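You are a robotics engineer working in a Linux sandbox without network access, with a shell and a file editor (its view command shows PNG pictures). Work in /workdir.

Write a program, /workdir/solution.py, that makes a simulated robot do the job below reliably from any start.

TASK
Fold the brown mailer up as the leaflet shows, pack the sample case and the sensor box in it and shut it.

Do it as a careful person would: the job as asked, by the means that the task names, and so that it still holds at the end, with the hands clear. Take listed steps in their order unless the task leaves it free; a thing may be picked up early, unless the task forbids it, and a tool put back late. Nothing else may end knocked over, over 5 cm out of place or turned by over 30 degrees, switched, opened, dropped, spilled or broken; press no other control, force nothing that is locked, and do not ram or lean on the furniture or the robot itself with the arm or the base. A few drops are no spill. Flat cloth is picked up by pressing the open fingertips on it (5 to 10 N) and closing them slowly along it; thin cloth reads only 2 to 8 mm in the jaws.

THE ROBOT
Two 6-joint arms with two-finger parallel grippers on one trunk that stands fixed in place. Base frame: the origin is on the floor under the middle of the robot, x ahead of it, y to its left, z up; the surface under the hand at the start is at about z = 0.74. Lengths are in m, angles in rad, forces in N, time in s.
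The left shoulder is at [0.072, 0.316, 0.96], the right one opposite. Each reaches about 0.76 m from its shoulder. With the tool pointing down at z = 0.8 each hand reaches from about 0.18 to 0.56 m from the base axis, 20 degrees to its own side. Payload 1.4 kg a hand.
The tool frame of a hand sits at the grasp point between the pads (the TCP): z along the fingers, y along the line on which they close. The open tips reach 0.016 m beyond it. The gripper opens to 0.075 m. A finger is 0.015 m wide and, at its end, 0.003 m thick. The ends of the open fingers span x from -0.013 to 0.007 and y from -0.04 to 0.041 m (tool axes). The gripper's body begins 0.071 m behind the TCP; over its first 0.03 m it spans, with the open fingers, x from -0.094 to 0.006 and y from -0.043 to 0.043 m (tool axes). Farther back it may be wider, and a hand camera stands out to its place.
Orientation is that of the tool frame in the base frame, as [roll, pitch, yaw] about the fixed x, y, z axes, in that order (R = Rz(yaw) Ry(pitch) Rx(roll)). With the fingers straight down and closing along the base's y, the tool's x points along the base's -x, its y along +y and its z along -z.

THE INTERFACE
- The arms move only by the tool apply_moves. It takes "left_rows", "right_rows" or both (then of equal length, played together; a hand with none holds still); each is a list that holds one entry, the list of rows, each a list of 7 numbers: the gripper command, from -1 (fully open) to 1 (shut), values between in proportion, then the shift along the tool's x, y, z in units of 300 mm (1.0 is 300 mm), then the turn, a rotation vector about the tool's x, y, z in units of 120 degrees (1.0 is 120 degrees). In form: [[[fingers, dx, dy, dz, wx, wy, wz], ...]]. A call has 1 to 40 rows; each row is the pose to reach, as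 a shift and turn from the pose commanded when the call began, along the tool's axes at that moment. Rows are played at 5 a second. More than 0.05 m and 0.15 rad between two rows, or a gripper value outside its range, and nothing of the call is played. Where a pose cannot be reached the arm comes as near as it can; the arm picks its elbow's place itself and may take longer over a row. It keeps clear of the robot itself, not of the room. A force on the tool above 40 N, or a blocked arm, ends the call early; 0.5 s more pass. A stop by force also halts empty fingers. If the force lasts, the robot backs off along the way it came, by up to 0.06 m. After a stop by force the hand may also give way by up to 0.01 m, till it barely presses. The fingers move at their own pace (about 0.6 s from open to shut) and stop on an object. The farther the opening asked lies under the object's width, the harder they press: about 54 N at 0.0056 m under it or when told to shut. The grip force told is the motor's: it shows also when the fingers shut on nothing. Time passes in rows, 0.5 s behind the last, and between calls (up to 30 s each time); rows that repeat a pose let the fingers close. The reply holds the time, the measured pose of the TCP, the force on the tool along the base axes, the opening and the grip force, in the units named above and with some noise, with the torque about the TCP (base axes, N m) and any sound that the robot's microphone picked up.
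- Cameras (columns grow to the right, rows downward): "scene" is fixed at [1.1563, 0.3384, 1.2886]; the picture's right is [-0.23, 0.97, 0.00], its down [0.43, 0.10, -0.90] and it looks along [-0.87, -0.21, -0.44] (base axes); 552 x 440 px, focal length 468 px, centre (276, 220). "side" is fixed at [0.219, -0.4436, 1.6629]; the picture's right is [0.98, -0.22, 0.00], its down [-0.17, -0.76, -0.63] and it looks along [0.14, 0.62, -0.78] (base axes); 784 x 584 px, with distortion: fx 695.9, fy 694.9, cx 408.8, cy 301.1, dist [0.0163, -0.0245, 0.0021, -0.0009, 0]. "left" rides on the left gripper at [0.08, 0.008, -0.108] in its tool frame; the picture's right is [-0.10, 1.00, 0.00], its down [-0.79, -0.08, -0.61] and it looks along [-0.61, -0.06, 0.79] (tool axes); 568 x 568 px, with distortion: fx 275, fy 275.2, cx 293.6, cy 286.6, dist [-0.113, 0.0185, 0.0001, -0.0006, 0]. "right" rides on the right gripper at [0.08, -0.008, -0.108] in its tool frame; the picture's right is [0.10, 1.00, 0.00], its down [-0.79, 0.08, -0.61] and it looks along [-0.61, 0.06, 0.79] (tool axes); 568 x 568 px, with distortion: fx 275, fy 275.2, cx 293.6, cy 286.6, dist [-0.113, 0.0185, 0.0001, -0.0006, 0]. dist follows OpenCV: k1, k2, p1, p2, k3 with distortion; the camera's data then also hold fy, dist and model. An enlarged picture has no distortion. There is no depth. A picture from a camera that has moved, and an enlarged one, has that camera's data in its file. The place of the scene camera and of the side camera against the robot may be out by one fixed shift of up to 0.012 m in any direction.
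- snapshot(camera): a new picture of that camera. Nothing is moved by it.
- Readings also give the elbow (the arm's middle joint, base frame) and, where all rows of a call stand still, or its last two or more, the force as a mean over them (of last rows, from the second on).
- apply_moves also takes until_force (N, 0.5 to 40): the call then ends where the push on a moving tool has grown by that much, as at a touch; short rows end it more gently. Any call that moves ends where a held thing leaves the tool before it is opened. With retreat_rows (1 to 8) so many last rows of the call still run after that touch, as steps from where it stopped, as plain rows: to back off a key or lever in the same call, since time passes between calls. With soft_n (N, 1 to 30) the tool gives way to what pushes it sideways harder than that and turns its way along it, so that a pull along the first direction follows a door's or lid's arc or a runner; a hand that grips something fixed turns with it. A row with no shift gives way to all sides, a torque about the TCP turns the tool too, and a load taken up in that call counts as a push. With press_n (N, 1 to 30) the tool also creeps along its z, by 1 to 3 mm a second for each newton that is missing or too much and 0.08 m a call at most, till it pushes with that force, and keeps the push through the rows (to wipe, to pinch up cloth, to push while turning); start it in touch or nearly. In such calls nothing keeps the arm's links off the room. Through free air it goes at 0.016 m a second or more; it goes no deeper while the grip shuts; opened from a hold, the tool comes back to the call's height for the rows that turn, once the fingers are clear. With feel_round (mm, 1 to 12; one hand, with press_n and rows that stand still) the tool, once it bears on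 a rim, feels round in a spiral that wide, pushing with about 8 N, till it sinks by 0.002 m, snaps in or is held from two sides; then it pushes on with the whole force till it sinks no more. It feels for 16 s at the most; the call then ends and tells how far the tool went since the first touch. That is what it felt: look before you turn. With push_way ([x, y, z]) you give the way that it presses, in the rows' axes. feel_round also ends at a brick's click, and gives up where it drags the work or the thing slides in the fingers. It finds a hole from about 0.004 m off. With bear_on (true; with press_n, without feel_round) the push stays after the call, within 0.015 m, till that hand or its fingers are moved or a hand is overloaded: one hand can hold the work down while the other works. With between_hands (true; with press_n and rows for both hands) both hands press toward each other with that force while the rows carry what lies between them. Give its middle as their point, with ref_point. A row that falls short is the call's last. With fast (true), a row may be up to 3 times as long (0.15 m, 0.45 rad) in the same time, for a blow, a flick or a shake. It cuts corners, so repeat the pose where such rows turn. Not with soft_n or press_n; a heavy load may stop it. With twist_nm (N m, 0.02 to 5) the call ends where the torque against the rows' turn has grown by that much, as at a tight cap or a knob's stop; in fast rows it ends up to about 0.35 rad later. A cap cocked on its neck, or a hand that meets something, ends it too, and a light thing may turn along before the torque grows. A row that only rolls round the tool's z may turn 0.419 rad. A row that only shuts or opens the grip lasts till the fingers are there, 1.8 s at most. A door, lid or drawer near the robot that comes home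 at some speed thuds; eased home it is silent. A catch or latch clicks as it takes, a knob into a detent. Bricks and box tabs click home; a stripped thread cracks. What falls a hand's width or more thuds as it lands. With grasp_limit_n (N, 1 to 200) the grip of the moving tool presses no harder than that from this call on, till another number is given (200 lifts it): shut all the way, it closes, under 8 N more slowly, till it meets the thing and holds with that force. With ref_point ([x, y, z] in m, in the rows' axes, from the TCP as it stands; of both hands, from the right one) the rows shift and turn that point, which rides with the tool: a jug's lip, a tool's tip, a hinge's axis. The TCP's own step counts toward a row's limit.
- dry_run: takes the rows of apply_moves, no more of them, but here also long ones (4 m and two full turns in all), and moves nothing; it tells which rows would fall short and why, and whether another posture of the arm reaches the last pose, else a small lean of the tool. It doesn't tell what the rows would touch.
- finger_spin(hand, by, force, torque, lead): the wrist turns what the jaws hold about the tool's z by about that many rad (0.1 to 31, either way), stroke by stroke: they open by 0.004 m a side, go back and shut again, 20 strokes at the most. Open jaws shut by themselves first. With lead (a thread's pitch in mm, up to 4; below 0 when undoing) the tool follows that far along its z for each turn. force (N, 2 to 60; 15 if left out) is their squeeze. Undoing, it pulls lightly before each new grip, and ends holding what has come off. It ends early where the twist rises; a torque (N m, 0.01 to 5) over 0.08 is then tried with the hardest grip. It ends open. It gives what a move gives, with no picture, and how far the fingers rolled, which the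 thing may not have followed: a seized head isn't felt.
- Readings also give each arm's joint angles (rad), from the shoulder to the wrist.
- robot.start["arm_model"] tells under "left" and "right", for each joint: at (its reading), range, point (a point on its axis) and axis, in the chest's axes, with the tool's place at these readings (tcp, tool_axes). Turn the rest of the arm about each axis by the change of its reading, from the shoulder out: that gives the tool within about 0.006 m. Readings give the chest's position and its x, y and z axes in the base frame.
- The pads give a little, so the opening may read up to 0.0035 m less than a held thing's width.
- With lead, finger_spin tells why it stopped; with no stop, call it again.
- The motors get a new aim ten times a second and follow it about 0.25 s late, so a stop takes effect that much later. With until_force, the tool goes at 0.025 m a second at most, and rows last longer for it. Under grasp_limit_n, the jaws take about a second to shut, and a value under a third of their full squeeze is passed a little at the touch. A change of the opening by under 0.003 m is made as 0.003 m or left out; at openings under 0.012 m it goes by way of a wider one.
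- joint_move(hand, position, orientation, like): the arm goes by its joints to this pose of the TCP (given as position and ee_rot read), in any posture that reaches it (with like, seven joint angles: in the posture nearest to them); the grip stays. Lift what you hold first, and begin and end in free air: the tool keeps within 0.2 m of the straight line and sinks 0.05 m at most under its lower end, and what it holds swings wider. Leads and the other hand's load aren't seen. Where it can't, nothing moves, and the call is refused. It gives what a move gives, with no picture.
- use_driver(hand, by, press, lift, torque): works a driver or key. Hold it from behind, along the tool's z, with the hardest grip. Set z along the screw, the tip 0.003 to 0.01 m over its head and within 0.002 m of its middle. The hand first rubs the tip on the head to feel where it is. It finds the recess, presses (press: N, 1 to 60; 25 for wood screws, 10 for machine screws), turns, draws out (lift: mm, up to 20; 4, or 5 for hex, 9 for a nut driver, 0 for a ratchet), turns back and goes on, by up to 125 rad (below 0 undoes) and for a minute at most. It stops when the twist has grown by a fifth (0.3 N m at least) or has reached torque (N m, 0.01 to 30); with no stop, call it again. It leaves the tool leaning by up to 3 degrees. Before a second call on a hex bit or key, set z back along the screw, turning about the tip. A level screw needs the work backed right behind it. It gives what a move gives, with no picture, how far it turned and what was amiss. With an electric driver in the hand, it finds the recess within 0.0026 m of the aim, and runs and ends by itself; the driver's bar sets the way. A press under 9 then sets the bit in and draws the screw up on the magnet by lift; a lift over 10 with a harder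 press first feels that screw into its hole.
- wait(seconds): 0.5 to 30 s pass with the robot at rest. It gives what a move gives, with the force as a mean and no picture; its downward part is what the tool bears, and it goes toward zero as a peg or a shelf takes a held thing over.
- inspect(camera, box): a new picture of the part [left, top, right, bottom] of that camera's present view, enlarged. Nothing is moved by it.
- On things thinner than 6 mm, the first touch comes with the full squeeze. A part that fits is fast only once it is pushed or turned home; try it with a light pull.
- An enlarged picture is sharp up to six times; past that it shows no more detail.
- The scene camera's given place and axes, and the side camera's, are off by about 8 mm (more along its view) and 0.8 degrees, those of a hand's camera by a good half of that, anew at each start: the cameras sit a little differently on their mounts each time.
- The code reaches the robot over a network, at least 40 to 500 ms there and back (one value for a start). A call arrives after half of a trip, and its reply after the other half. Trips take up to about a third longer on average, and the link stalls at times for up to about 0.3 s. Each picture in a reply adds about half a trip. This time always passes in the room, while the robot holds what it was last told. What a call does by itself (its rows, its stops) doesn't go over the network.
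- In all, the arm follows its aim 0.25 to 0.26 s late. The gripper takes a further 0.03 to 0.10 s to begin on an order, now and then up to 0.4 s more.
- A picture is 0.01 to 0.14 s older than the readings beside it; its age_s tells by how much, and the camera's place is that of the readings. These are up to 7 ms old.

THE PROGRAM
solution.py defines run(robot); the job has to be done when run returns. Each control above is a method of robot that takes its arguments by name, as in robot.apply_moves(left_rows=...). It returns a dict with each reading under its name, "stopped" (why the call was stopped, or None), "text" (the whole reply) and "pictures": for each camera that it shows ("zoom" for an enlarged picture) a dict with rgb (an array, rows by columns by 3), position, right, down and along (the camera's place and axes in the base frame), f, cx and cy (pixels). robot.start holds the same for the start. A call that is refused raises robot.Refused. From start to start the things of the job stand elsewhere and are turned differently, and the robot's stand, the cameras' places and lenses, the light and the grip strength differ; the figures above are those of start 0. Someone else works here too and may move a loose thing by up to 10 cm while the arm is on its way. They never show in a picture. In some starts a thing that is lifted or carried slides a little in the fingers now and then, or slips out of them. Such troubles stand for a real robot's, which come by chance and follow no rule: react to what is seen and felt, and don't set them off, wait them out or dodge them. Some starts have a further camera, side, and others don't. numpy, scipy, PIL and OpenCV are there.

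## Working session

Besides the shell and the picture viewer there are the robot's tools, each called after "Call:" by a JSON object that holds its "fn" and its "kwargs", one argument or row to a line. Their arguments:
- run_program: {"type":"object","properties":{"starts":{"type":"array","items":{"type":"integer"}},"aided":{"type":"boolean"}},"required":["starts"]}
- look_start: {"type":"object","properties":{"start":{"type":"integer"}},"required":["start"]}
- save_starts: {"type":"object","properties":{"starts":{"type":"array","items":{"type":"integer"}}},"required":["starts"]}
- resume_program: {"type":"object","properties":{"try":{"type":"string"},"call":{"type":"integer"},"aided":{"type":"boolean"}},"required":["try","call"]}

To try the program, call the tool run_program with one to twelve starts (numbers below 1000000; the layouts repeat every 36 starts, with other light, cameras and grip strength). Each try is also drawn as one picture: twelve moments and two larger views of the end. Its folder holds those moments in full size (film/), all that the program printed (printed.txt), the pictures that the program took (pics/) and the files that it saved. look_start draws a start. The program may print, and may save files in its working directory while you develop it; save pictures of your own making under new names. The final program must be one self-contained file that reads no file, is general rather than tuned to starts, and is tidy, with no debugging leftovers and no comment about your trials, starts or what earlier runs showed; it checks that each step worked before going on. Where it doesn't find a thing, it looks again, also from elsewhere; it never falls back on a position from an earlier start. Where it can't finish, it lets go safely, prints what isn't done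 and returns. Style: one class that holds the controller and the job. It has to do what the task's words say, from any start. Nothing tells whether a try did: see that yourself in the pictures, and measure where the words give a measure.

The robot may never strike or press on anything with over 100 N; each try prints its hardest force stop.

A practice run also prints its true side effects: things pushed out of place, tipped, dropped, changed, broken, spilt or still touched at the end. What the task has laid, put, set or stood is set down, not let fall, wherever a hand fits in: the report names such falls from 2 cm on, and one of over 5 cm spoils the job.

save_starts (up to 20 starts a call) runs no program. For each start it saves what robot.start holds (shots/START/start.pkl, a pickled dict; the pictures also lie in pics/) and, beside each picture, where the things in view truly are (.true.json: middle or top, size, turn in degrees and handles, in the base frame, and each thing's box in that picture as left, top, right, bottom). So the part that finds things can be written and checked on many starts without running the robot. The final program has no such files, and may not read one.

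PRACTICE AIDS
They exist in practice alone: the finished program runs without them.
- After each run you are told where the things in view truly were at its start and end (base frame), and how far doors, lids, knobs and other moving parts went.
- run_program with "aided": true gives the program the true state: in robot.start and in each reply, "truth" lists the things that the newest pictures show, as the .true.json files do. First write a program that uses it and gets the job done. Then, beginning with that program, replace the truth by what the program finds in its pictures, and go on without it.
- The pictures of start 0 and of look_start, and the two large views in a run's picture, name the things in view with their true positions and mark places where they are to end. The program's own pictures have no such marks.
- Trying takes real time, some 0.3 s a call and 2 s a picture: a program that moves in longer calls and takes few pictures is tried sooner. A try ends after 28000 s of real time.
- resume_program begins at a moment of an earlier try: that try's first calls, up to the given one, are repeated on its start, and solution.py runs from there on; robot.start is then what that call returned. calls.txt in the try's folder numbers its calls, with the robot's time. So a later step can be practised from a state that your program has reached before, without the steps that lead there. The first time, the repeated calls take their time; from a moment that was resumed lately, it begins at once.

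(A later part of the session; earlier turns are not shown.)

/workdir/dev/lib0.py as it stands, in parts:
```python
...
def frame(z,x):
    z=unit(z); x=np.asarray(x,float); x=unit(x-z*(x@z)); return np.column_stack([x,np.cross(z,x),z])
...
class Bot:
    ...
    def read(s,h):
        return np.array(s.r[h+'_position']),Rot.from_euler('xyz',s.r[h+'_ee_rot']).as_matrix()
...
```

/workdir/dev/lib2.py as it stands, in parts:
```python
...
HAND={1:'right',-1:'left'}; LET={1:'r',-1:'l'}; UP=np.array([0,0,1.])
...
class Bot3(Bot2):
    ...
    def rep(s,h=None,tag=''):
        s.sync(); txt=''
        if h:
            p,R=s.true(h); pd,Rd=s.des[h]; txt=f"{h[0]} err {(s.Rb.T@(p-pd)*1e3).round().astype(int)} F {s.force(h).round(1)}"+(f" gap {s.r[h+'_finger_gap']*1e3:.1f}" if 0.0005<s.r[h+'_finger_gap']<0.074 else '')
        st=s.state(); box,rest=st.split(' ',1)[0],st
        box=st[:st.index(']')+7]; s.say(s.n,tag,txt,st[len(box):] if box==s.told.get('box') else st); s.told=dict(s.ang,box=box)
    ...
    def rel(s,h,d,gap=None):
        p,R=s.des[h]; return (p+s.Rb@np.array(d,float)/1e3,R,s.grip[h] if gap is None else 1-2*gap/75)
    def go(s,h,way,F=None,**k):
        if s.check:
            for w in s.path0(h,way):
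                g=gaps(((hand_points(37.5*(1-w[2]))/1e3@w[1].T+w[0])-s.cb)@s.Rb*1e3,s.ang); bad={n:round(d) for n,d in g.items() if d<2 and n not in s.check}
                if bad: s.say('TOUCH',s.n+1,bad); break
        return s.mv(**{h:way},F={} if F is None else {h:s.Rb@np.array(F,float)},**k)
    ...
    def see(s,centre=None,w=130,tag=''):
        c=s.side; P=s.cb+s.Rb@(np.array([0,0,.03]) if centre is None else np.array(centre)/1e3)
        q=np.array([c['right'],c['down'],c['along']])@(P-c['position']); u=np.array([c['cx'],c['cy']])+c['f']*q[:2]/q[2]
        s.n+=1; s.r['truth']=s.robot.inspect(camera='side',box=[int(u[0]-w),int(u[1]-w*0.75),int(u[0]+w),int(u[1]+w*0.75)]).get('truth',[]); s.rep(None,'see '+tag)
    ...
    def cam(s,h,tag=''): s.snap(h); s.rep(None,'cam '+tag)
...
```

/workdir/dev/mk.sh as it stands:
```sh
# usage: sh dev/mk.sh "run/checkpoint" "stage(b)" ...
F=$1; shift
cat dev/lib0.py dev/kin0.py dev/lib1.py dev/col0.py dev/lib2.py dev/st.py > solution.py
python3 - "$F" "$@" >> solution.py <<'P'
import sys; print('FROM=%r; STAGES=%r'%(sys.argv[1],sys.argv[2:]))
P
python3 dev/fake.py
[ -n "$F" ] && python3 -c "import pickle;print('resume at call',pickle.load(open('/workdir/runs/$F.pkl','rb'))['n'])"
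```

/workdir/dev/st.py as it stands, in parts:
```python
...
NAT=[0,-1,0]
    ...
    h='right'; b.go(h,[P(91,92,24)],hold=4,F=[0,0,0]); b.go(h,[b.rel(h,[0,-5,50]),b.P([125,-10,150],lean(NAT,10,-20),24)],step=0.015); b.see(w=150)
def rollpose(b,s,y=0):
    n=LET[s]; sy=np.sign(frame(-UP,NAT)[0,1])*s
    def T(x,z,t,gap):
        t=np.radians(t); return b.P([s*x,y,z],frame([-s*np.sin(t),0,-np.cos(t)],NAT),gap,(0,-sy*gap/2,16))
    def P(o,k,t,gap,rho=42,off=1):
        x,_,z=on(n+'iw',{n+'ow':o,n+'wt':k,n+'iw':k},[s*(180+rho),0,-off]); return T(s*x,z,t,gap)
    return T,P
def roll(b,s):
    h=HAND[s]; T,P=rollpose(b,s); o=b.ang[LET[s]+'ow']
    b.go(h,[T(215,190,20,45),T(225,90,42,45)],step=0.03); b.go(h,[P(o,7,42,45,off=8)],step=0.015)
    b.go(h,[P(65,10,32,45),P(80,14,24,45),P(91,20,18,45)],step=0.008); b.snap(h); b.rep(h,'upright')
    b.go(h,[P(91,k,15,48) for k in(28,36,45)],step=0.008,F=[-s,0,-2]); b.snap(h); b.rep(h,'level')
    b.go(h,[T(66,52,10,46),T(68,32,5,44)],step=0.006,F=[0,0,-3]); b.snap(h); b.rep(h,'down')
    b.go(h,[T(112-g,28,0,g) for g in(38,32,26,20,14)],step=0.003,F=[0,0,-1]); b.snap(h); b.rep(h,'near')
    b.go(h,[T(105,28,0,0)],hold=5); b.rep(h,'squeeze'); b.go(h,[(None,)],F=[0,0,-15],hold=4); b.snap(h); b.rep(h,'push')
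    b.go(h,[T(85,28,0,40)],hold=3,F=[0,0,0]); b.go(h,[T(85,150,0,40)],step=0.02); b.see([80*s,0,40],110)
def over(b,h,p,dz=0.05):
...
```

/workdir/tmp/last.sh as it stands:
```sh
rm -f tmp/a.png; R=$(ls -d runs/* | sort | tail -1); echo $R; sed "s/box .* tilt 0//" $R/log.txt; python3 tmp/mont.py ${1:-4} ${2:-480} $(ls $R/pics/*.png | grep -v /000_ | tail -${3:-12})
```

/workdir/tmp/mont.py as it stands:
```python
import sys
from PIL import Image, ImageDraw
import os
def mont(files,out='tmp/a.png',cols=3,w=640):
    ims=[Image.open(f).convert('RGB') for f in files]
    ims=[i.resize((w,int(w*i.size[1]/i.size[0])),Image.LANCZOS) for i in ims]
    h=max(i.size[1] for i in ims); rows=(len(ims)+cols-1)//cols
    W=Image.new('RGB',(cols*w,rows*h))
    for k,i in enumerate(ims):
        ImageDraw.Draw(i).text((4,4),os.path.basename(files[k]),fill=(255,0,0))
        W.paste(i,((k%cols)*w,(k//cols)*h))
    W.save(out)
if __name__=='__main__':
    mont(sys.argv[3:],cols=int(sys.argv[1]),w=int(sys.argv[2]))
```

View /workdir/tmp/a.png

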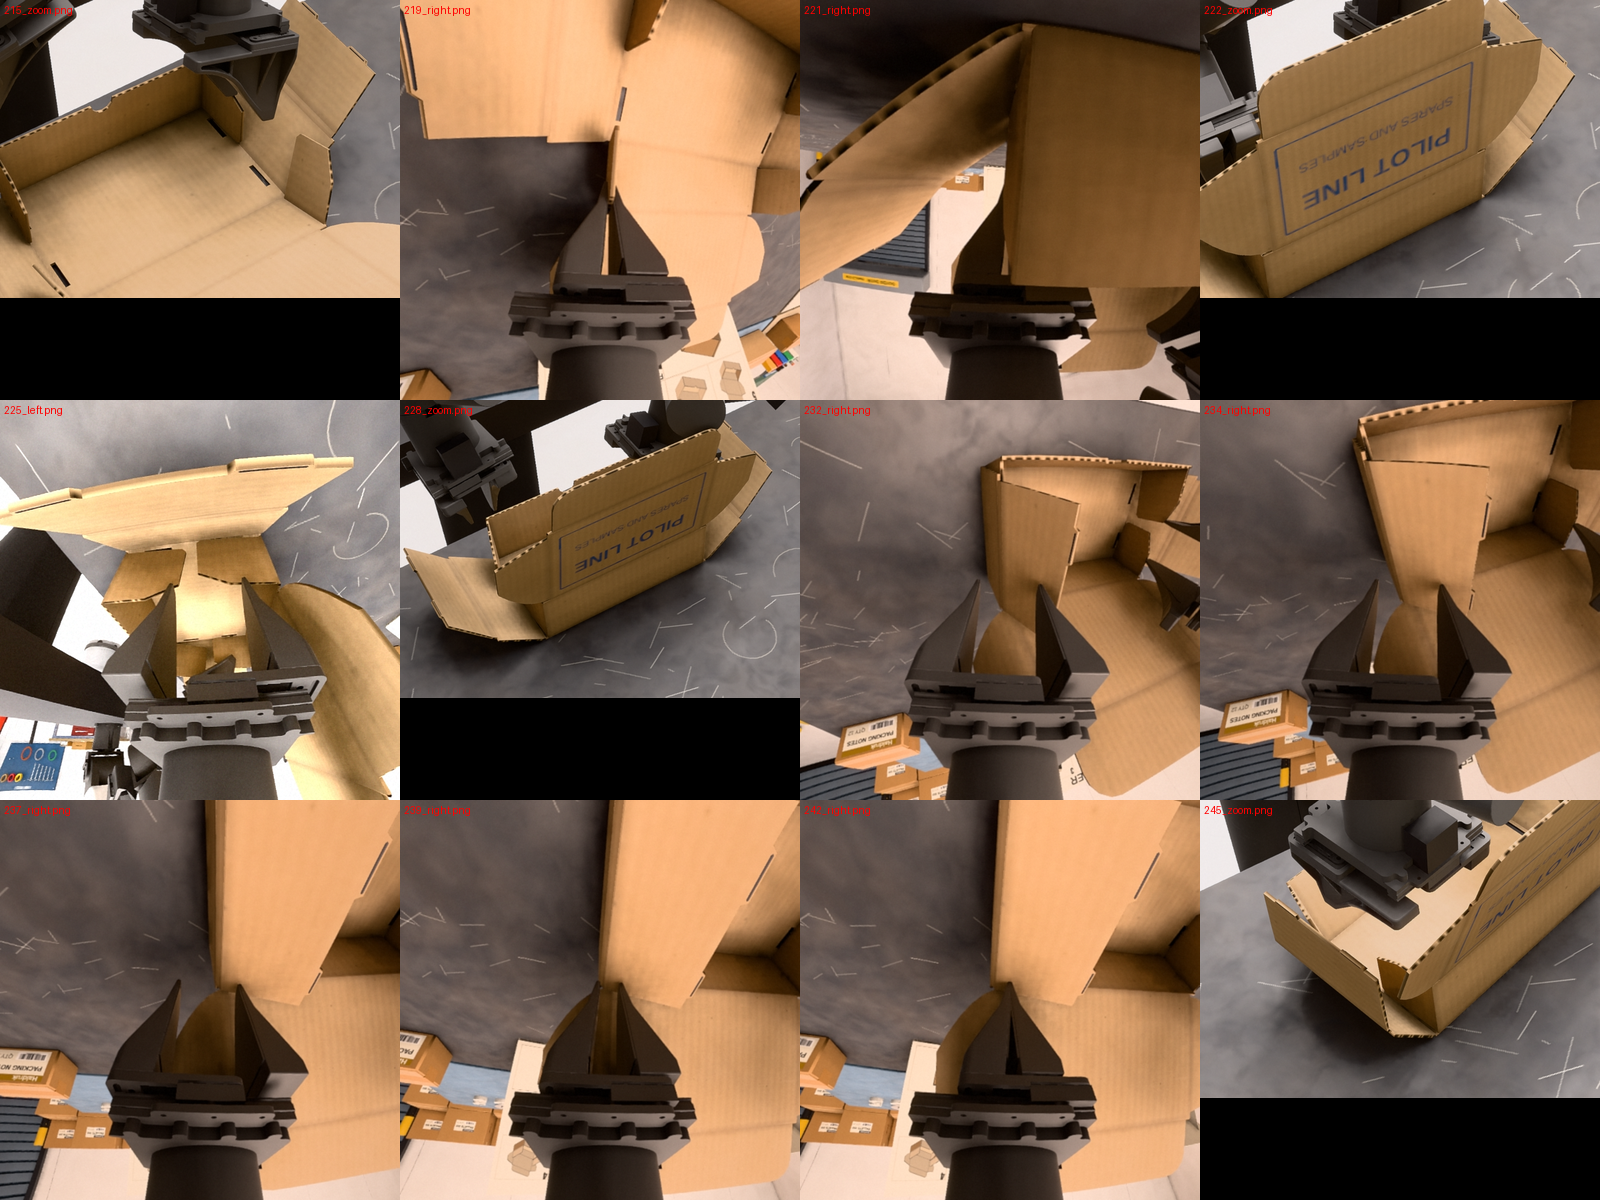

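```bash
cd /workdir && python3 - <<'E'
s=open('dev/st.py').read()
s=s.replace("def rollpose(b,s,y=0):","def rollpose(b,s,y=-10):").replace("frame([-s*np.sin(t),0,-np.cos(t)],NAT),gap,(0,-sy*gap/2,16))","frame([-s*np.sin(t),0.42,-np.cos(t)],NAT),gap,(0,-sy*gap/2,16))")
s=s.replace("h=HAND[s]; T,P=rollpose(b,s); o=b.ang[LET[s]+'ow']","h=HAND[s]; T,P=rollpose(b,s); o=b.ang[LET[s]+'ow']; b.check=[LET[s]+n for n in('iw','wt','ow','fe','be')]")
s=s.replace("b.see([80*s,0,40],110)","b.cam(h); b.check=()")
s+='''def cinch(b):
    h='left'; b.go(h,[b.rel(h,[0,0,-1],g) for g in(48,48,44,44)],hold=2); b.cam(h); b.cam('right'); b.rep(h,str(b.ang))
'''
open('dev/st.py','w').write(s)
E
sh dev/mk.sh "038_start14/dsecond" "cinch(b)" "roll(b,1)"
```

```text
== cinch(b)
== roll(b,1)
CLEARBODY 201 right 10

resume at call 186
```

Call:
{"fn": "resume_program", "kwargs": {
  "try": "038_start14",
  "call": 186,
  "aided": true
}}

```text
start 14: the program ran to its end; ended at 407 s after 19 calls; force stops 1, the hardest at 41 N; side effects: none; picture: runs/039_start14/film.png
truly, at the start (base frame, m): brown mailer middle [0.366, 0.078, 0.741], turned -94.0 degrees; sample case middle [0.484, 0.337, 0.749], turned -36.0 degrees; brown mailer inside top [0.37, 0.078, 0.743], turned -94.0 degrees; sensor box middle [0.458, -0.275, 0.75], turned -55.0 degrees; brown mailer right wall top middle [0.352, -0.098, 0.741], turned to 0.0 degrees (shut 90.0, open 0.0); brown mailer right outer wall middle [0.355, -0.062, 0.741], turned to 0.0 degrees (shut 90.0, open 0.0); brown mailer right inner wall middle [0.349, -0.133, 0.741], turned to 0.0 degrees (shut 90.0, open 0.0); brown mailer right front ear middle [0.258, -0.049, 0.741], turned to -0.0 degrees (shut 90.0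, open 0.0); brown mailer right back ear middle [0.453, -0.063, 0.741], turned to 0.0 degrees (shut 90.0, open 0.0); brown mailer front wall middle [0.267, 0.086, 0.741], turned to 0.0 degrees (shut 90.0, open 0.0); brown mailer back wall middle [0.465, 0.071, 0.741], turned to -0.0 degrees (shut 90.0, open 0.0); brown mailer right lid wing middle [0.554, -0.058, 0.741], turned to 0.0 degrees (shut 90.0, open 0.0); brown mailer left inner wall middle [0.382, 0.29, 0.741], turned to 0.0 degrees (shut 90.0, open 0.0); brown mailer lid middle [0.562, 0.063, 0.741], turned to -0.0 degrees (shut 90.0, open 0.0); brown mailer left front ear middle [0.278, 0.22, 0.741], turned to -0.0 degrees (shut 90.0, open 0.0); brown mailer left wall top middle [0.379, 0.255, 0.741], turned to 0.0 degrees (shut 90.0, open 0.0)
truly, at the end (base frame, m): brown mailer middle [0.429, 0.023, 0.742], turned -87.0 degrees; sample case middle [0.397, 0.453, 0.749], turned 1.0 degrees; brown mailer inside top [0.433, 0.023, 0.743], turned -87.0 degrees; sensor box middle [0.356, -0.441, 0.75], turned 1.0 degrees; brown mailer left front ear middle [0.359, 0.136, 0.783], turned to 66.3 degrees (shut 90.0, open 0.0); brown mailer left outer wall middle [0.422, 0.155, 0.764], turned to 43.1 degrees (shut 90.0, open 0.0); brown mailer right inner wall middle [0.438, -0.125, 0.83], turned to 17.9 degrees (shut 90.0, open 0.0); brown mailer left wall top middle [0.42, 0.181, 0.788], turned to 2.7 degrees (shut 90.0, open 0.0); brown mailer left inner wall middle [0.419, 0.203, 0.816], turned to 5.8 degrees (shut 90.0, open 0.0); brown mailer front wall middle [0.343, 0.018, 0.767], turned to 52.7 degrees (shut 90.0, open 0.0); brown mailer right wall top middle [0.438, -0.127, 0.795], turned to 25.3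 degrees (shut 90.0, open 0.0); brown mailer left back ear middle [0.492, 0.143, 0.783], turned to 67.5 degrees (shut 90.0, open 0.0); brown mailer right front ear middle [0.373, -0.096, 0.783], turned to 68.5 degrees (shut 90.0, open 0.0); brown mailer right outer wall middle [0.436, -0.106, 0.767], turned to 50.8 degrees (shut 90.0, open 0.0); brown mailer right back ear middle [0.505, -0.089, 0.783], turned to 67.0 degrees (shut 90.0, open 0.0); brown mailer back wall middle [0.519, 0.028, 0.764], turned to 44.7 degrees (shut 90.0, open 0.0)
truly, parts that move: brown mailer right wall top turns from 90 (shut) to 0 (open) degrees: 0 at the start, 0 to 47.7 on the way, 25.3 at the end; brown mailer right outer wall turns from 90 (shut) to 0 (open) degrees: 0 at the start, 0 to 94 on the way, 50.8 at the end; brown mailer right inner wall turns from 90 (shut) to 0 (open) degrees: 0 at the start, 0 to 34.8 on the way, 17.9 at the end; brown mailer right front ear turns from 90 (shut) to 0 (open) degrees: -0 at the start, -0 to 120.9 on the way, 68.5 at the end; brown mailer right back ear turns from 90 (shut) to 0 (open) degrees: 0 at the start, 0 to 107 on the way, 67 at the end; brown mailer front wall turns from 90 (shut) to 0 (open) degrees: 0 at the start, 0 to 92 on the way, 52.7 at the end; brown mailer back wall turns from 90 (shut) to 0 (open) degrees: -0 at the start, -0 to 91.4 on the way, 44.7 at the end; brown mailer right lid wing turns from 90 (shut) to 0 (open) degrees: 0 at the start, 0 to 1.2 on the way, 0.3 at the end
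```

```bash
cd /workdir && sh tmp/last.sh 4 400 8
```

```text
runs/039_start14
== cinch(b)
188 cam    rfe=68 lid=-11 lfe=68
189 cam    
189 {'riw': 8.7, 'rwt': 5.0, 'rbe': 91.8, 'row': 37.9, 'rlw': 1.2, 'rfe': 68.4, 'liw': 5.7, 'bw': 91.3, 'lid': -11.4, 'lfe': 68.5, 'lwt': 2.6, 'low': 42.9, 'lbe': 88.0, 'llw': 1.2, 'flap': 0.0, 'fw': 91.0} l err [ 2 10  0] F [  0.4  -0.5 -17.9] gap 43.6  
CHECKPOINT cinch 189
== roll(b,1)
193 upright r err [ 7  0 -3] F [-1.7  0.1 -1.7] gap 44.9  riw=24 rwt=17 rbe=90 row=90 rfe=96
195 level r err [9 0 9] F [ -7.6   4.5 -16.2] gap 47.5  riw=31 rwt=45 rbe=104 rfe=111
   > stops so far: 1, the hardest at 41 N
   > stopped in row 8 (right hand): the force on the tool passed its limit at 41 N (the readings are from after the stop); the commanded pose is now the measured one
197 down r err [ 0  2 46] F [-0.   0.   0.7] gap 44.2  rwt=48 rfe=113
   > stops so far: 1, the hardest at 41 N
199 near r err [-37  30  45] F [ -0.5   5.1 -19.1] gap 14.1 box [382.  14.] -88.0 riw=34 rbe=103 row=94 rfe=119 lbe=71 fw=58
   > stops so far: 1, the hardest at 41 N
200 squeeze r err [-31  50  42] F [  1.1  -0.9 -10.8] box [424.  34.] -82.0 
   > stops so far: 1, the hardest at 41 N
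202 push r err [-30  46  35] F [  0.4   0.9 -21.6]  
   > stops so far: 1, the hardest at 41 N
   > stops so far: 1, the hardest at 41 N
205 cam   box [429.  23.] -87.0 riw=18 rwt=25 rbe=67 row=51 rfe=68 bw=45 lfe=66 lbe=68 fw=53
CHECKPOINT roll1 205
```

View /workdir/tmp/a.png

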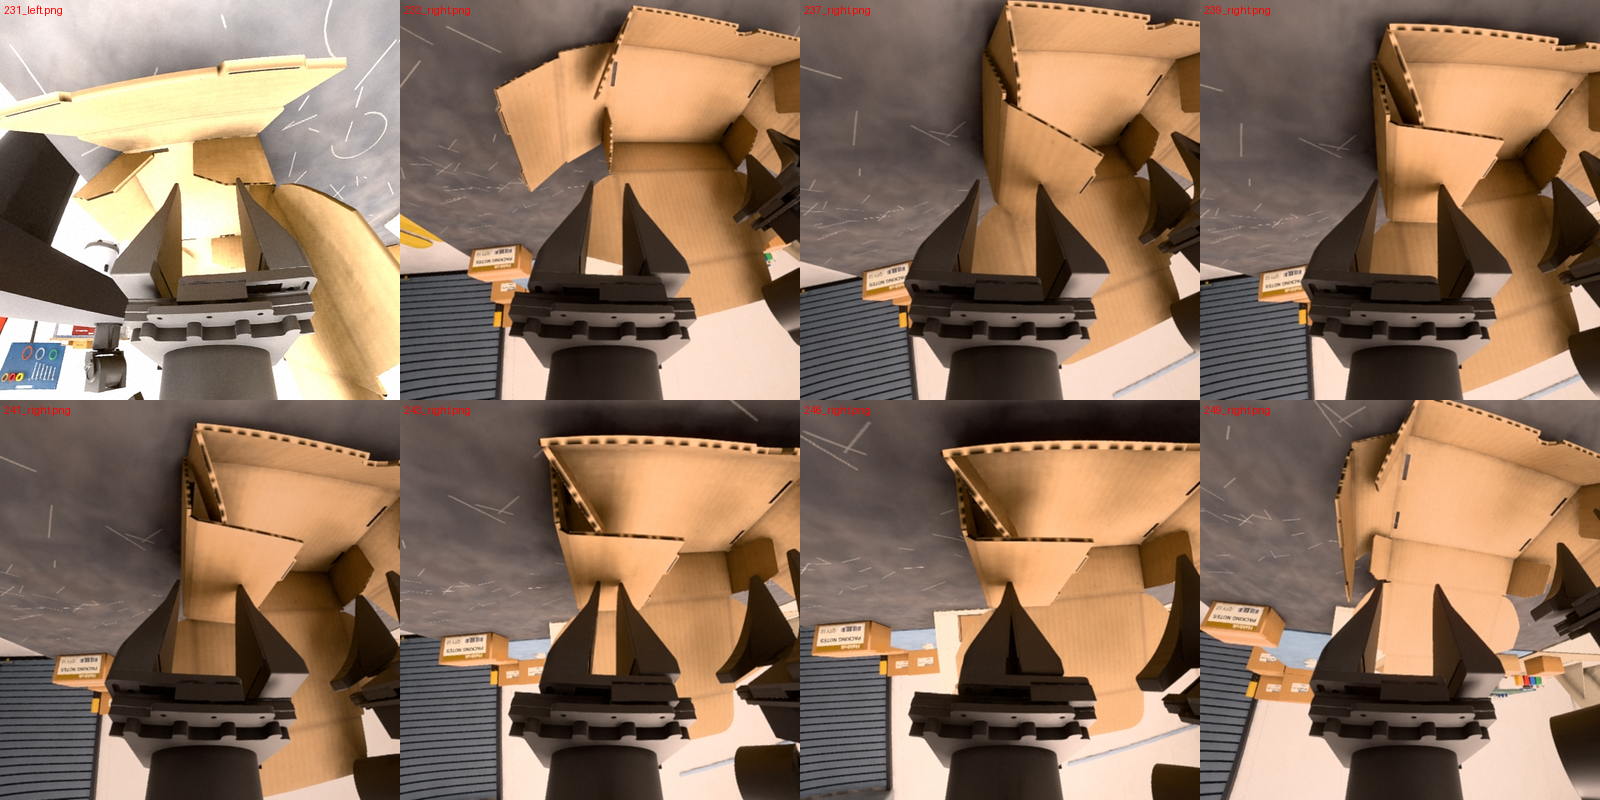

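```bash
cd /workdir; ls; wc -l dev/*.py; cat dev/mk.sh; cat tmp/last.sh
```

```text
dev
pics
runs
shots
solution.py
start0
tmp
   19 dev/col0.py
   22 dev/e1.py
   35 dev/e2.py
   16 dev/e3.py
   16 dev/e4.py
   15 dev/e5.py
   22 dev/fake.py
   35 dev/flat0.py
   31 dev/kin0.py
   47 dev/lib0.py
   88 dev/lib1.py
   98 dev/lib2.py
  129 dev/st.py
  229 dev/st_old.py
   12 dev/util.py
  814 total
# usage: sh dev/mk.sh "run/checkpoint" "stage(b)" ...
F=$1; shift
cat dev/lib0.py dev/kin0.py dev/lib1.py dev/col0.py dev/lib2.py dev/st.py > solution.py
python3 - "$F" "$@" >> solution.py <<'P'
import sys; print('FROM=%r; STAGES=%r'%(sys.argv[1],sys.argv[2:]))
P
python3 dev/fake.py
[ -n "$F" ] && python3 -c "import pickle;print('resume at call',pickle.load(open('/workdir/runs/$F.pkl','rb'))['n'])"
rm -f tmp/a.png; R=$(ls -d runs/* | sort | tail -1); echo $R; sed "s/box .* tilt 0//" $R/log.txt; python3 tmp/mont.py ${1:-4} ${2:-480} $(ls $R/pics/*.png | grep -v /000_ | tail -${3:-12})
```

```bash
cd /workdir; cat dev/lib0.py dev/kin0.py dev/lib1.py
```

```text
import numpy as np, cv2, time, pickle, os
from scipy.spatial.transform import Rotation as Rot
np.set_printoptions(precision=4,suppress=True,linewidth=200)
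def unit(v):
    v=np.asarray(v,float); return v/np.linalg.norm(v)
def rv(v): return Rot.from_rotvec(v).as_matrix()
def Rz(a): return rv([0,0,a])
def frame(z,x):
    z=unit(z); x=np.asarray(x,float); x=unit(x-z*(x@z)); return np.column_stack([x,np.cross(z,x),z])
DOWN=frame([0,0,-1],[-1,0,0])
class Bot:
    def __init__(s,robot):
        s.robot=robot; s.r=robot.start
        s.cmd={h:s.read(h) for h in('left','right')}
        s.grip={h:1-2*s.r[h+'_finger_gap']/0.075 for h in('left','right')}
    def read(s,h):
        return np.array(s.r[h+'_position']),Rot.from_euler('xyz',s.r[h+'_ee_rot']).as_matrix()
    def play(s,paths,**kw):
        n=max(len(p) for p in paths.values())
        for i in range(0,n,40):
            args={}
            last={}
            for h,P in paths.items():
                P=(P+[P[-1]]*(n-len(P)))[i:i+40]
                p0,R0=s.cmd[h]
                args[h+'_rows']=[[[float(np.clip(g,-1,1))]+list(map(float,R0.T@(p-p0)/0.3))+list(map(float,Rot.from_matrix(R0.T@R).as_rotvec()/np.radians(120))) for p,R,g in P]]
                last[h]=P[-1]
            t=time.time()
            s.r=s.robot.apply_moves(**args,**kw)
            s.dt=time.time()-t
            for h,(p,R,g) in last.items(): s.cmd[h]=(p,R); s.grip[h]=g
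            if s.r['stopped']: s.cmd.update({h:s.read(h) for h in paths}); break
        return s.r
    def path(s,h,way,step=0.03,turn=0.12,hold=1):
        p,R=s.cmd[h]; g=s.grip[h]; out=[]
        for w in way:
            p1=np.asarray(w[0],float) if w[0] is not None else p; R1=w[1] if len(w)>1 and w[1] is not None else R; g=w[2] if len(w)>2 else g
            d=Rot.from_matrix(R.T@R1).as_rotvec()
            n=max(1,int(np.ceil(max(np.linalg.norm(p1-p)/step,np.linalg.norm(d)/turn))))
            for k in range(1,n+1): out.append((p+(p1-p)*k/n,R@rv(d*k/n),g))
            p,R=p1,R1
        return out+[out[-1]]*hold
    def go(s,step=0.03,turn=0.12,hold=1,kw={},**ways):
        return s.play({h:s.path(h,w,step,turn,hold) for h,w in ways.items()},**kw)
    def show(s,h,tag=''):
        p,R=s.read(h); pc,Rc=s.cmd[h]
        print(tag,h,'t',s.r['clock'],'p',p,'err',((p-pc)*1000).round(1),'rot',np.degrees(Rot.from_matrix(R@Rc.T).as_rotvec()).round(1),'F',s.r[h+'_force'],'gap',s.r[h+'_finger_gap'],'q',s.r[h+'_joint angles'],'dt %.1f'%s.dt)
SIDE={'left':1.0,'right':-1.0}
CHEST=0.96
QLO=np.array([-2.583,-1.536,0.035,-1.536,0.035,-2.059]); QHI=np.array([3.019,2.059,3.054,1.536,3.107,2.059])
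Q0=np.array([0,0,np.pi/2,0,np.pi/2,0])
def chain(h):
    m=SIDE[h]
    P=np.array([[0.06,0,0],[0.08,0,0],[0.08,0,0.264],[0.325,0,0.324],[0.399,0,0.324],[0.399,0,0.324]])+[0,0.3*m,CHEST]
    A=np.array([[0,0,-m],[0,1,0],[0,1,0],[0,1,0],[0,0,m],[-m,0,0]],float)
    return P,A,np.array([0.5653,0.3*m,CHEST+0.28]),np.array([[0,0,1.],[0,1,0],[-1,0,0]])
def fk(h,q,full=False):
    P,A,tcp,T=chain(h); R=np.eye(3); t=np.zeros(3); ps=[];ax=[]
    for i in range(6):
        ps.append(R@P[i]+t); ax.append(R@A[i])
        r=rv(A[i]*(q[i]-Q0[i])); t=t+R@(P[i]-r@P[i]); R=R@r
    if full: return R@tcp+t,R@T,np.array(ps),np.array(ax)
    return R@tcp+t,R@T
def ik(h,p,R):
    m=SIDE[h]; w=np.asarray(p)-0.1663*R[:,2]-0.044*R[:,0]-[0.06,0.3*m,CHEST]
    a=np.arctan2(w[1],w[0]); L=Rz(-a)@R; z=L[:,2]
    side=np.arcsin(np.clip(z[1],-1,1)); pitch=np.arctan2(-z[2],z[0])
    r=np.hypot(w[0],w[1])-0.02-0.074*np.cos(pitch); v=w[2]+0.074*np.sin(pitch)
    l1,l2=0.264,np.hypot(0.245,0.06); d=np.hypot(r,v)
    c=(l1*l1+d*d-l2*l2)/(2*l1*d)
    if abs(c)>1: return None
    q1=np.arctan2(r,v)-np.arccos(c)
    fore=np.arctan2(-(v-l1*np.cos(q1)),r-l1*np.sin(q1))+np.arctan2(0.06,0.245)
    x=(rv([0,pitch,0])@Rz(side)).T@L[:,0]
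    roll=np.arctan2(x[1],-x[2])
    return np.array([-m*a,q1,fore-q1+np.pi/2,pitch-fore,np.pi/2+m*side,-m*roll])
def margin(q): return -9 if q is None else min((q-QLO).min(),(QHI-q).min())
def joints(r,h): return np.delete(np.array(r[h+'_joint angles']),2)
TABLE=0.74
def grav(ps,ax,p,R):
    ms=[(1,(ps[1]+ps[2])/2,1.47),(2,(ps[2]+ps[3])/2,0.98),(3,ps[4],0.46),(4,ps[4],0.35),(5,p-0.10*R[:,2]-0.044*R[:,0],0.6)]
    return np.array([sum(np.cross(c-ps[i],[0,0,-9.81*m])@ax[i] for k,c,m in ms if k>=i) for i in range(6)])
# off6 sag6 back6 basep3 baser3 len4 camp3 camr3
MEAN=np.r_[np.zeros(6),0,0,0,0.006,0.003,0,np.radians([0.18,0.07,0.04,0.07,0.1,0.1]),0,0,0,0,-0.022,0,np.zeros(10)]
SIG=np.r_[0.015,0.02,0.02,0.035,0.03,0.045,1e-5,0.001,0.001,0.003,0.003,1e-5,[0.001]*6,[0.008]*3,[0.006]*3,[0.0026]*4,[0.003]*3,[0.005]*3]
def true_fk(h,x,q,lag,jac=False):
    p,R,ps,ax=fk(h,q,True); g=grav(ps,ax,p,R)
    p,R,ps,ax=fk(h,q+x[:6]+x[6:12]*g+x[12:18]*lag,True)
    L=np.array([unit(ps[2]-ps[1]),unit(ps[3]-ps[2]),unit(ps[4]-ps[3]),ax[1]])
    W=rv(x[21:24]); p2=W@(p+x[24:28]@L-ps[0])+ps[0]+x[18:21]
    if not jac: return p2,W@R
    J=np.c_[np.cross(ax,p-ps),ax].T
    return p2,W@R,np.c_[J,J*g,J*lag,np.eye(6)[:,:3],np.c_[np.cross(np.eye(3),p-ps[0]),np.eye(3)].T,np.r_[L.T,np.zeros((3,4))]]
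FRICTION=np.radians([0.28,1.25,0.85,0.7,0.75,0.68]); KP=np.array([80,80,80,10,10,10.])
class Bot2(Bot):
    def __init__(s,robot,cal):
        Bot.__init__(s,robot); s.cal=cal; s.n=0
        s.q={h:joints(s.r,h) for h in SIDE}; s.dir={h:np.zeros(6) for h in SIDE}; s.F={h:np.zeros(3) for h in SIDE}
        s.des={h:true_fk(h,cal[h],s.q[h],np.zeros(6)) for h in SIDE}; s.log=open('log.txt','w')
    def say(s,*a): print(*a,file=s.log,flush=True)
    def save(s,name):
        pickle.dump({k:v for k,v in s.__dict__.items() if k not in('robot','log')},open(f'{name}.pkl','wb')); s.say('CHECKPOINT',name,s.n)
    def restore(s,path): s.__dict__.update(pickle.load(open(path,'rb')))
    def true(s,h):
        q=joints(s.r,h); return true_fk(h,s.cal[h],q,np.tanh((q-ik(h,*s.cmd[h]))/0.004))
    def solve(s,h,p,R,lag):
        pa,Ra=p.copy(),R
        for i in range(3):
            q=ik(h,pa,Ra); assert q is not None,('unreachable',h,s.n,s.Rb.T@(p-s.cb)); pt,Rt=true_fk(h,s.cal[h],q,lag); pa=pa+p-pt; Ra=R@Rt.T@Ra
        return ik(h,pa,Ra)
    def mv(s,step=0.02,turn=0.09,hold=1,F={},kw={},**ways):
        paths={}
        for h,way in ways.items():
            keep=s.cmd[h]; s.cmd[h]=s.des[h]; P=s.path(h,way,step,turn,hold); s.cmd[h]=keep; out=[]
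            F0=s.F[h]; F1=np.array(F.get(h,F0),float)
            for k,(p,R,g) in enumerate(P):
                q=s.solve(h,p,R,-s.dir[h])
                if margin(q)<0: s.say('LIMIT',h,q)
                s.dir[h]=np.clip(s.dir[h]+(q-s.q[h])/0.004,-1,1); s.q[h]=q
                f=F0+(F1-F0)*min(1,(k+1)/3); pp,RR,ps,ax=fk(h,q,True)
                out.append(fk(h,q+s.dir[h]*FRICTION+np.cross(ax,pp-ps)@f/KP)+(g,))
            s.des[h]=P[-1][:2]; paths[h]=out; s.F[h]=F1
        n=max(len(p) for p in paths.values()); paths={h:[s.cmd[h]+(s.grip[h],)]+P+[P[-1]]*(n-len(P)) for h,P in paths.items()}; fine={h:[] for h in paths}
        for k in range(n):
            D={h:(P[k+1][0]-P[k][0],Rot.from_matrix(P[k][1].T@P[k+1][1]).as_rotvec()) for h,P in paths.items()}
            m=int(max(max(np.linalg.norm(a)/0.048,np.linalg.norm(w)/0.145) for a,w in D.values()))+1
            for h,P in paths.items(): fine[h]+=[(P[k][0]+D[h][0]*j/m,P[k][1]@rv(D[h][1]*j/m),P[k+1][2]) for j in range(1,m+1)]
        paths=fine; n=max(len(p) for p in paths.values()); s.n+=(n+39)//40
        c=min(apart(*[spheres(h,ik(h,*(paths[h][min(k,len(paths[h])-1)][:2] if h in paths else s.cmd[h])),0.0375*(1-(paths[h][min(k,len(paths[h])-1)][2] if h in paths else s.grip[h]))) for h in SIDE],True) for k in range(n))
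        if c[0]<0.01: s.say('CLEARANCE',s.n,c)
        for h,P in paths.items():
            c=min(selfgap(h,ik(h,p,R),0.0375*(1-g)) for p,R,g in P)
            if c<0.012: s.say('CLEARBODY',s.n,h,round(c*1e3))
        r=s.play(paths,**kw)
        for l in r['text'].split('\n'):
            if not l.startswith(('clock','left_','right_','chest','left joints','right joints')): s.say('   >',l)
        assert 'out of reach' not in r['text']
        return r
    def truth(s):
        T={t['name'].replace('brown mailer ',''):t for t in s.r.get('truth',[])}; m=T.get('brown mailer',{})
        return f"box {m.get('centre')} {m.get('yaw')} tilt {m.get('tilt')} "+' '.join(f"{''.join(w[0] for w in n.split()) if n!='lid' else n}={t['now']:.0f}" for n,t in sorted(T.items()) if 'now' in t and abs(t['now'])>0.5)
    def rep(s,h,tag=''):
        p,R=s.true(h); pd,Rd=s.des[h]
        s.say(s.n,tag,h,'tip',(s.Rb.T@(p+0.016*R[:,2]-s.cb)*1e3).round(1),'err',(s.Rb.T@(p-pd)*1e3).round(1),np.degrees(Rot.from_matrix(R@Rd.T).as_rotvec()).round(1),'F',s.r[h+'_force'],'gap',s.r[h+'_finger_gap'],s.truth())
    def look(s,centre=None,w=130,cam='side'):
        c=s.side; P=s.cb+s.Rb@(np.zeros(3) if centre is None else np.array(centre)/1e3)
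        q=np.array([c['right'],c['down'],c['along']])@(P-c['position']); u=np.array([c['cx'],c['cy']])+c['f']*q[:2]/q[2]
        s.n+=1; r=s.robot.inspect(camera='side',box=[int(u[0]-w),int(u[1]-w*0.75),int(u[0]+w),int(u[1]+w*0.75)]); s.r['truth']=r.get('truth',[])
    def snap(s,h):
        s.n+=1; r=s.robot.snapshot(camera=h); s.r['truth']=r.get('truth',[]); return r['pictures'][h]
    def W(s,at,z,x,g,pt=(0,0,16)):
        R=s.Rb@frame(z,x); return (s.cb+s.Rb@np.array(at,float)/1e3-R@np.array(pt,float)/1e3,R,g)
def setup(robot,res=None):
    b=Bot2(robot,pickle.load(open('/workdir/tmp/cal9.pkl','rb')))
    if res: b.restore(res); return b
    b.side={k:v for k,v in robot.start['pictures']['side'].items() if k!='rgb'}
    b.cb=np.array([0.429,0.132,0.74]); b.Rb=Rz(np.radians(-94.05)); return b
def dry(b,**ways):
    args={}
    for h,way in ways.items():
        p0,R0=b.cmd[h]; args[h+'_rows']=[[[float(g)]+list(map(float,R0.T@(p-p0)/0.3))+list(map(float,Rot.from_matrix(R0.T@R).as_rotvec()/np.radians(120))) for p,R,g in way]]
    b.n+=1; return b.robot.dry_run(**args)
def tipzoom(b,h,pt,w=50):
    from numpy.linalg import norm
    m=SIDE[h]; q=np.array([[-0.1*m,1,0],[-0.79,-0.08*m,-0.61],[-0.61,-0.06*m,0.79]])@(np.array(pt)/1e3-[0.08,0.008*m,-0.108]); u=np.array([293.6,286.6])+275*q[:2]/q[2]
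    b.n+=1; r=b.robot.inspect(camera=h,box=[int(u[0]-w),int(u[1]-w),int(u[0]+w),int(u[1]+w)]); b.r['truth']=r.get('truth',[])
```

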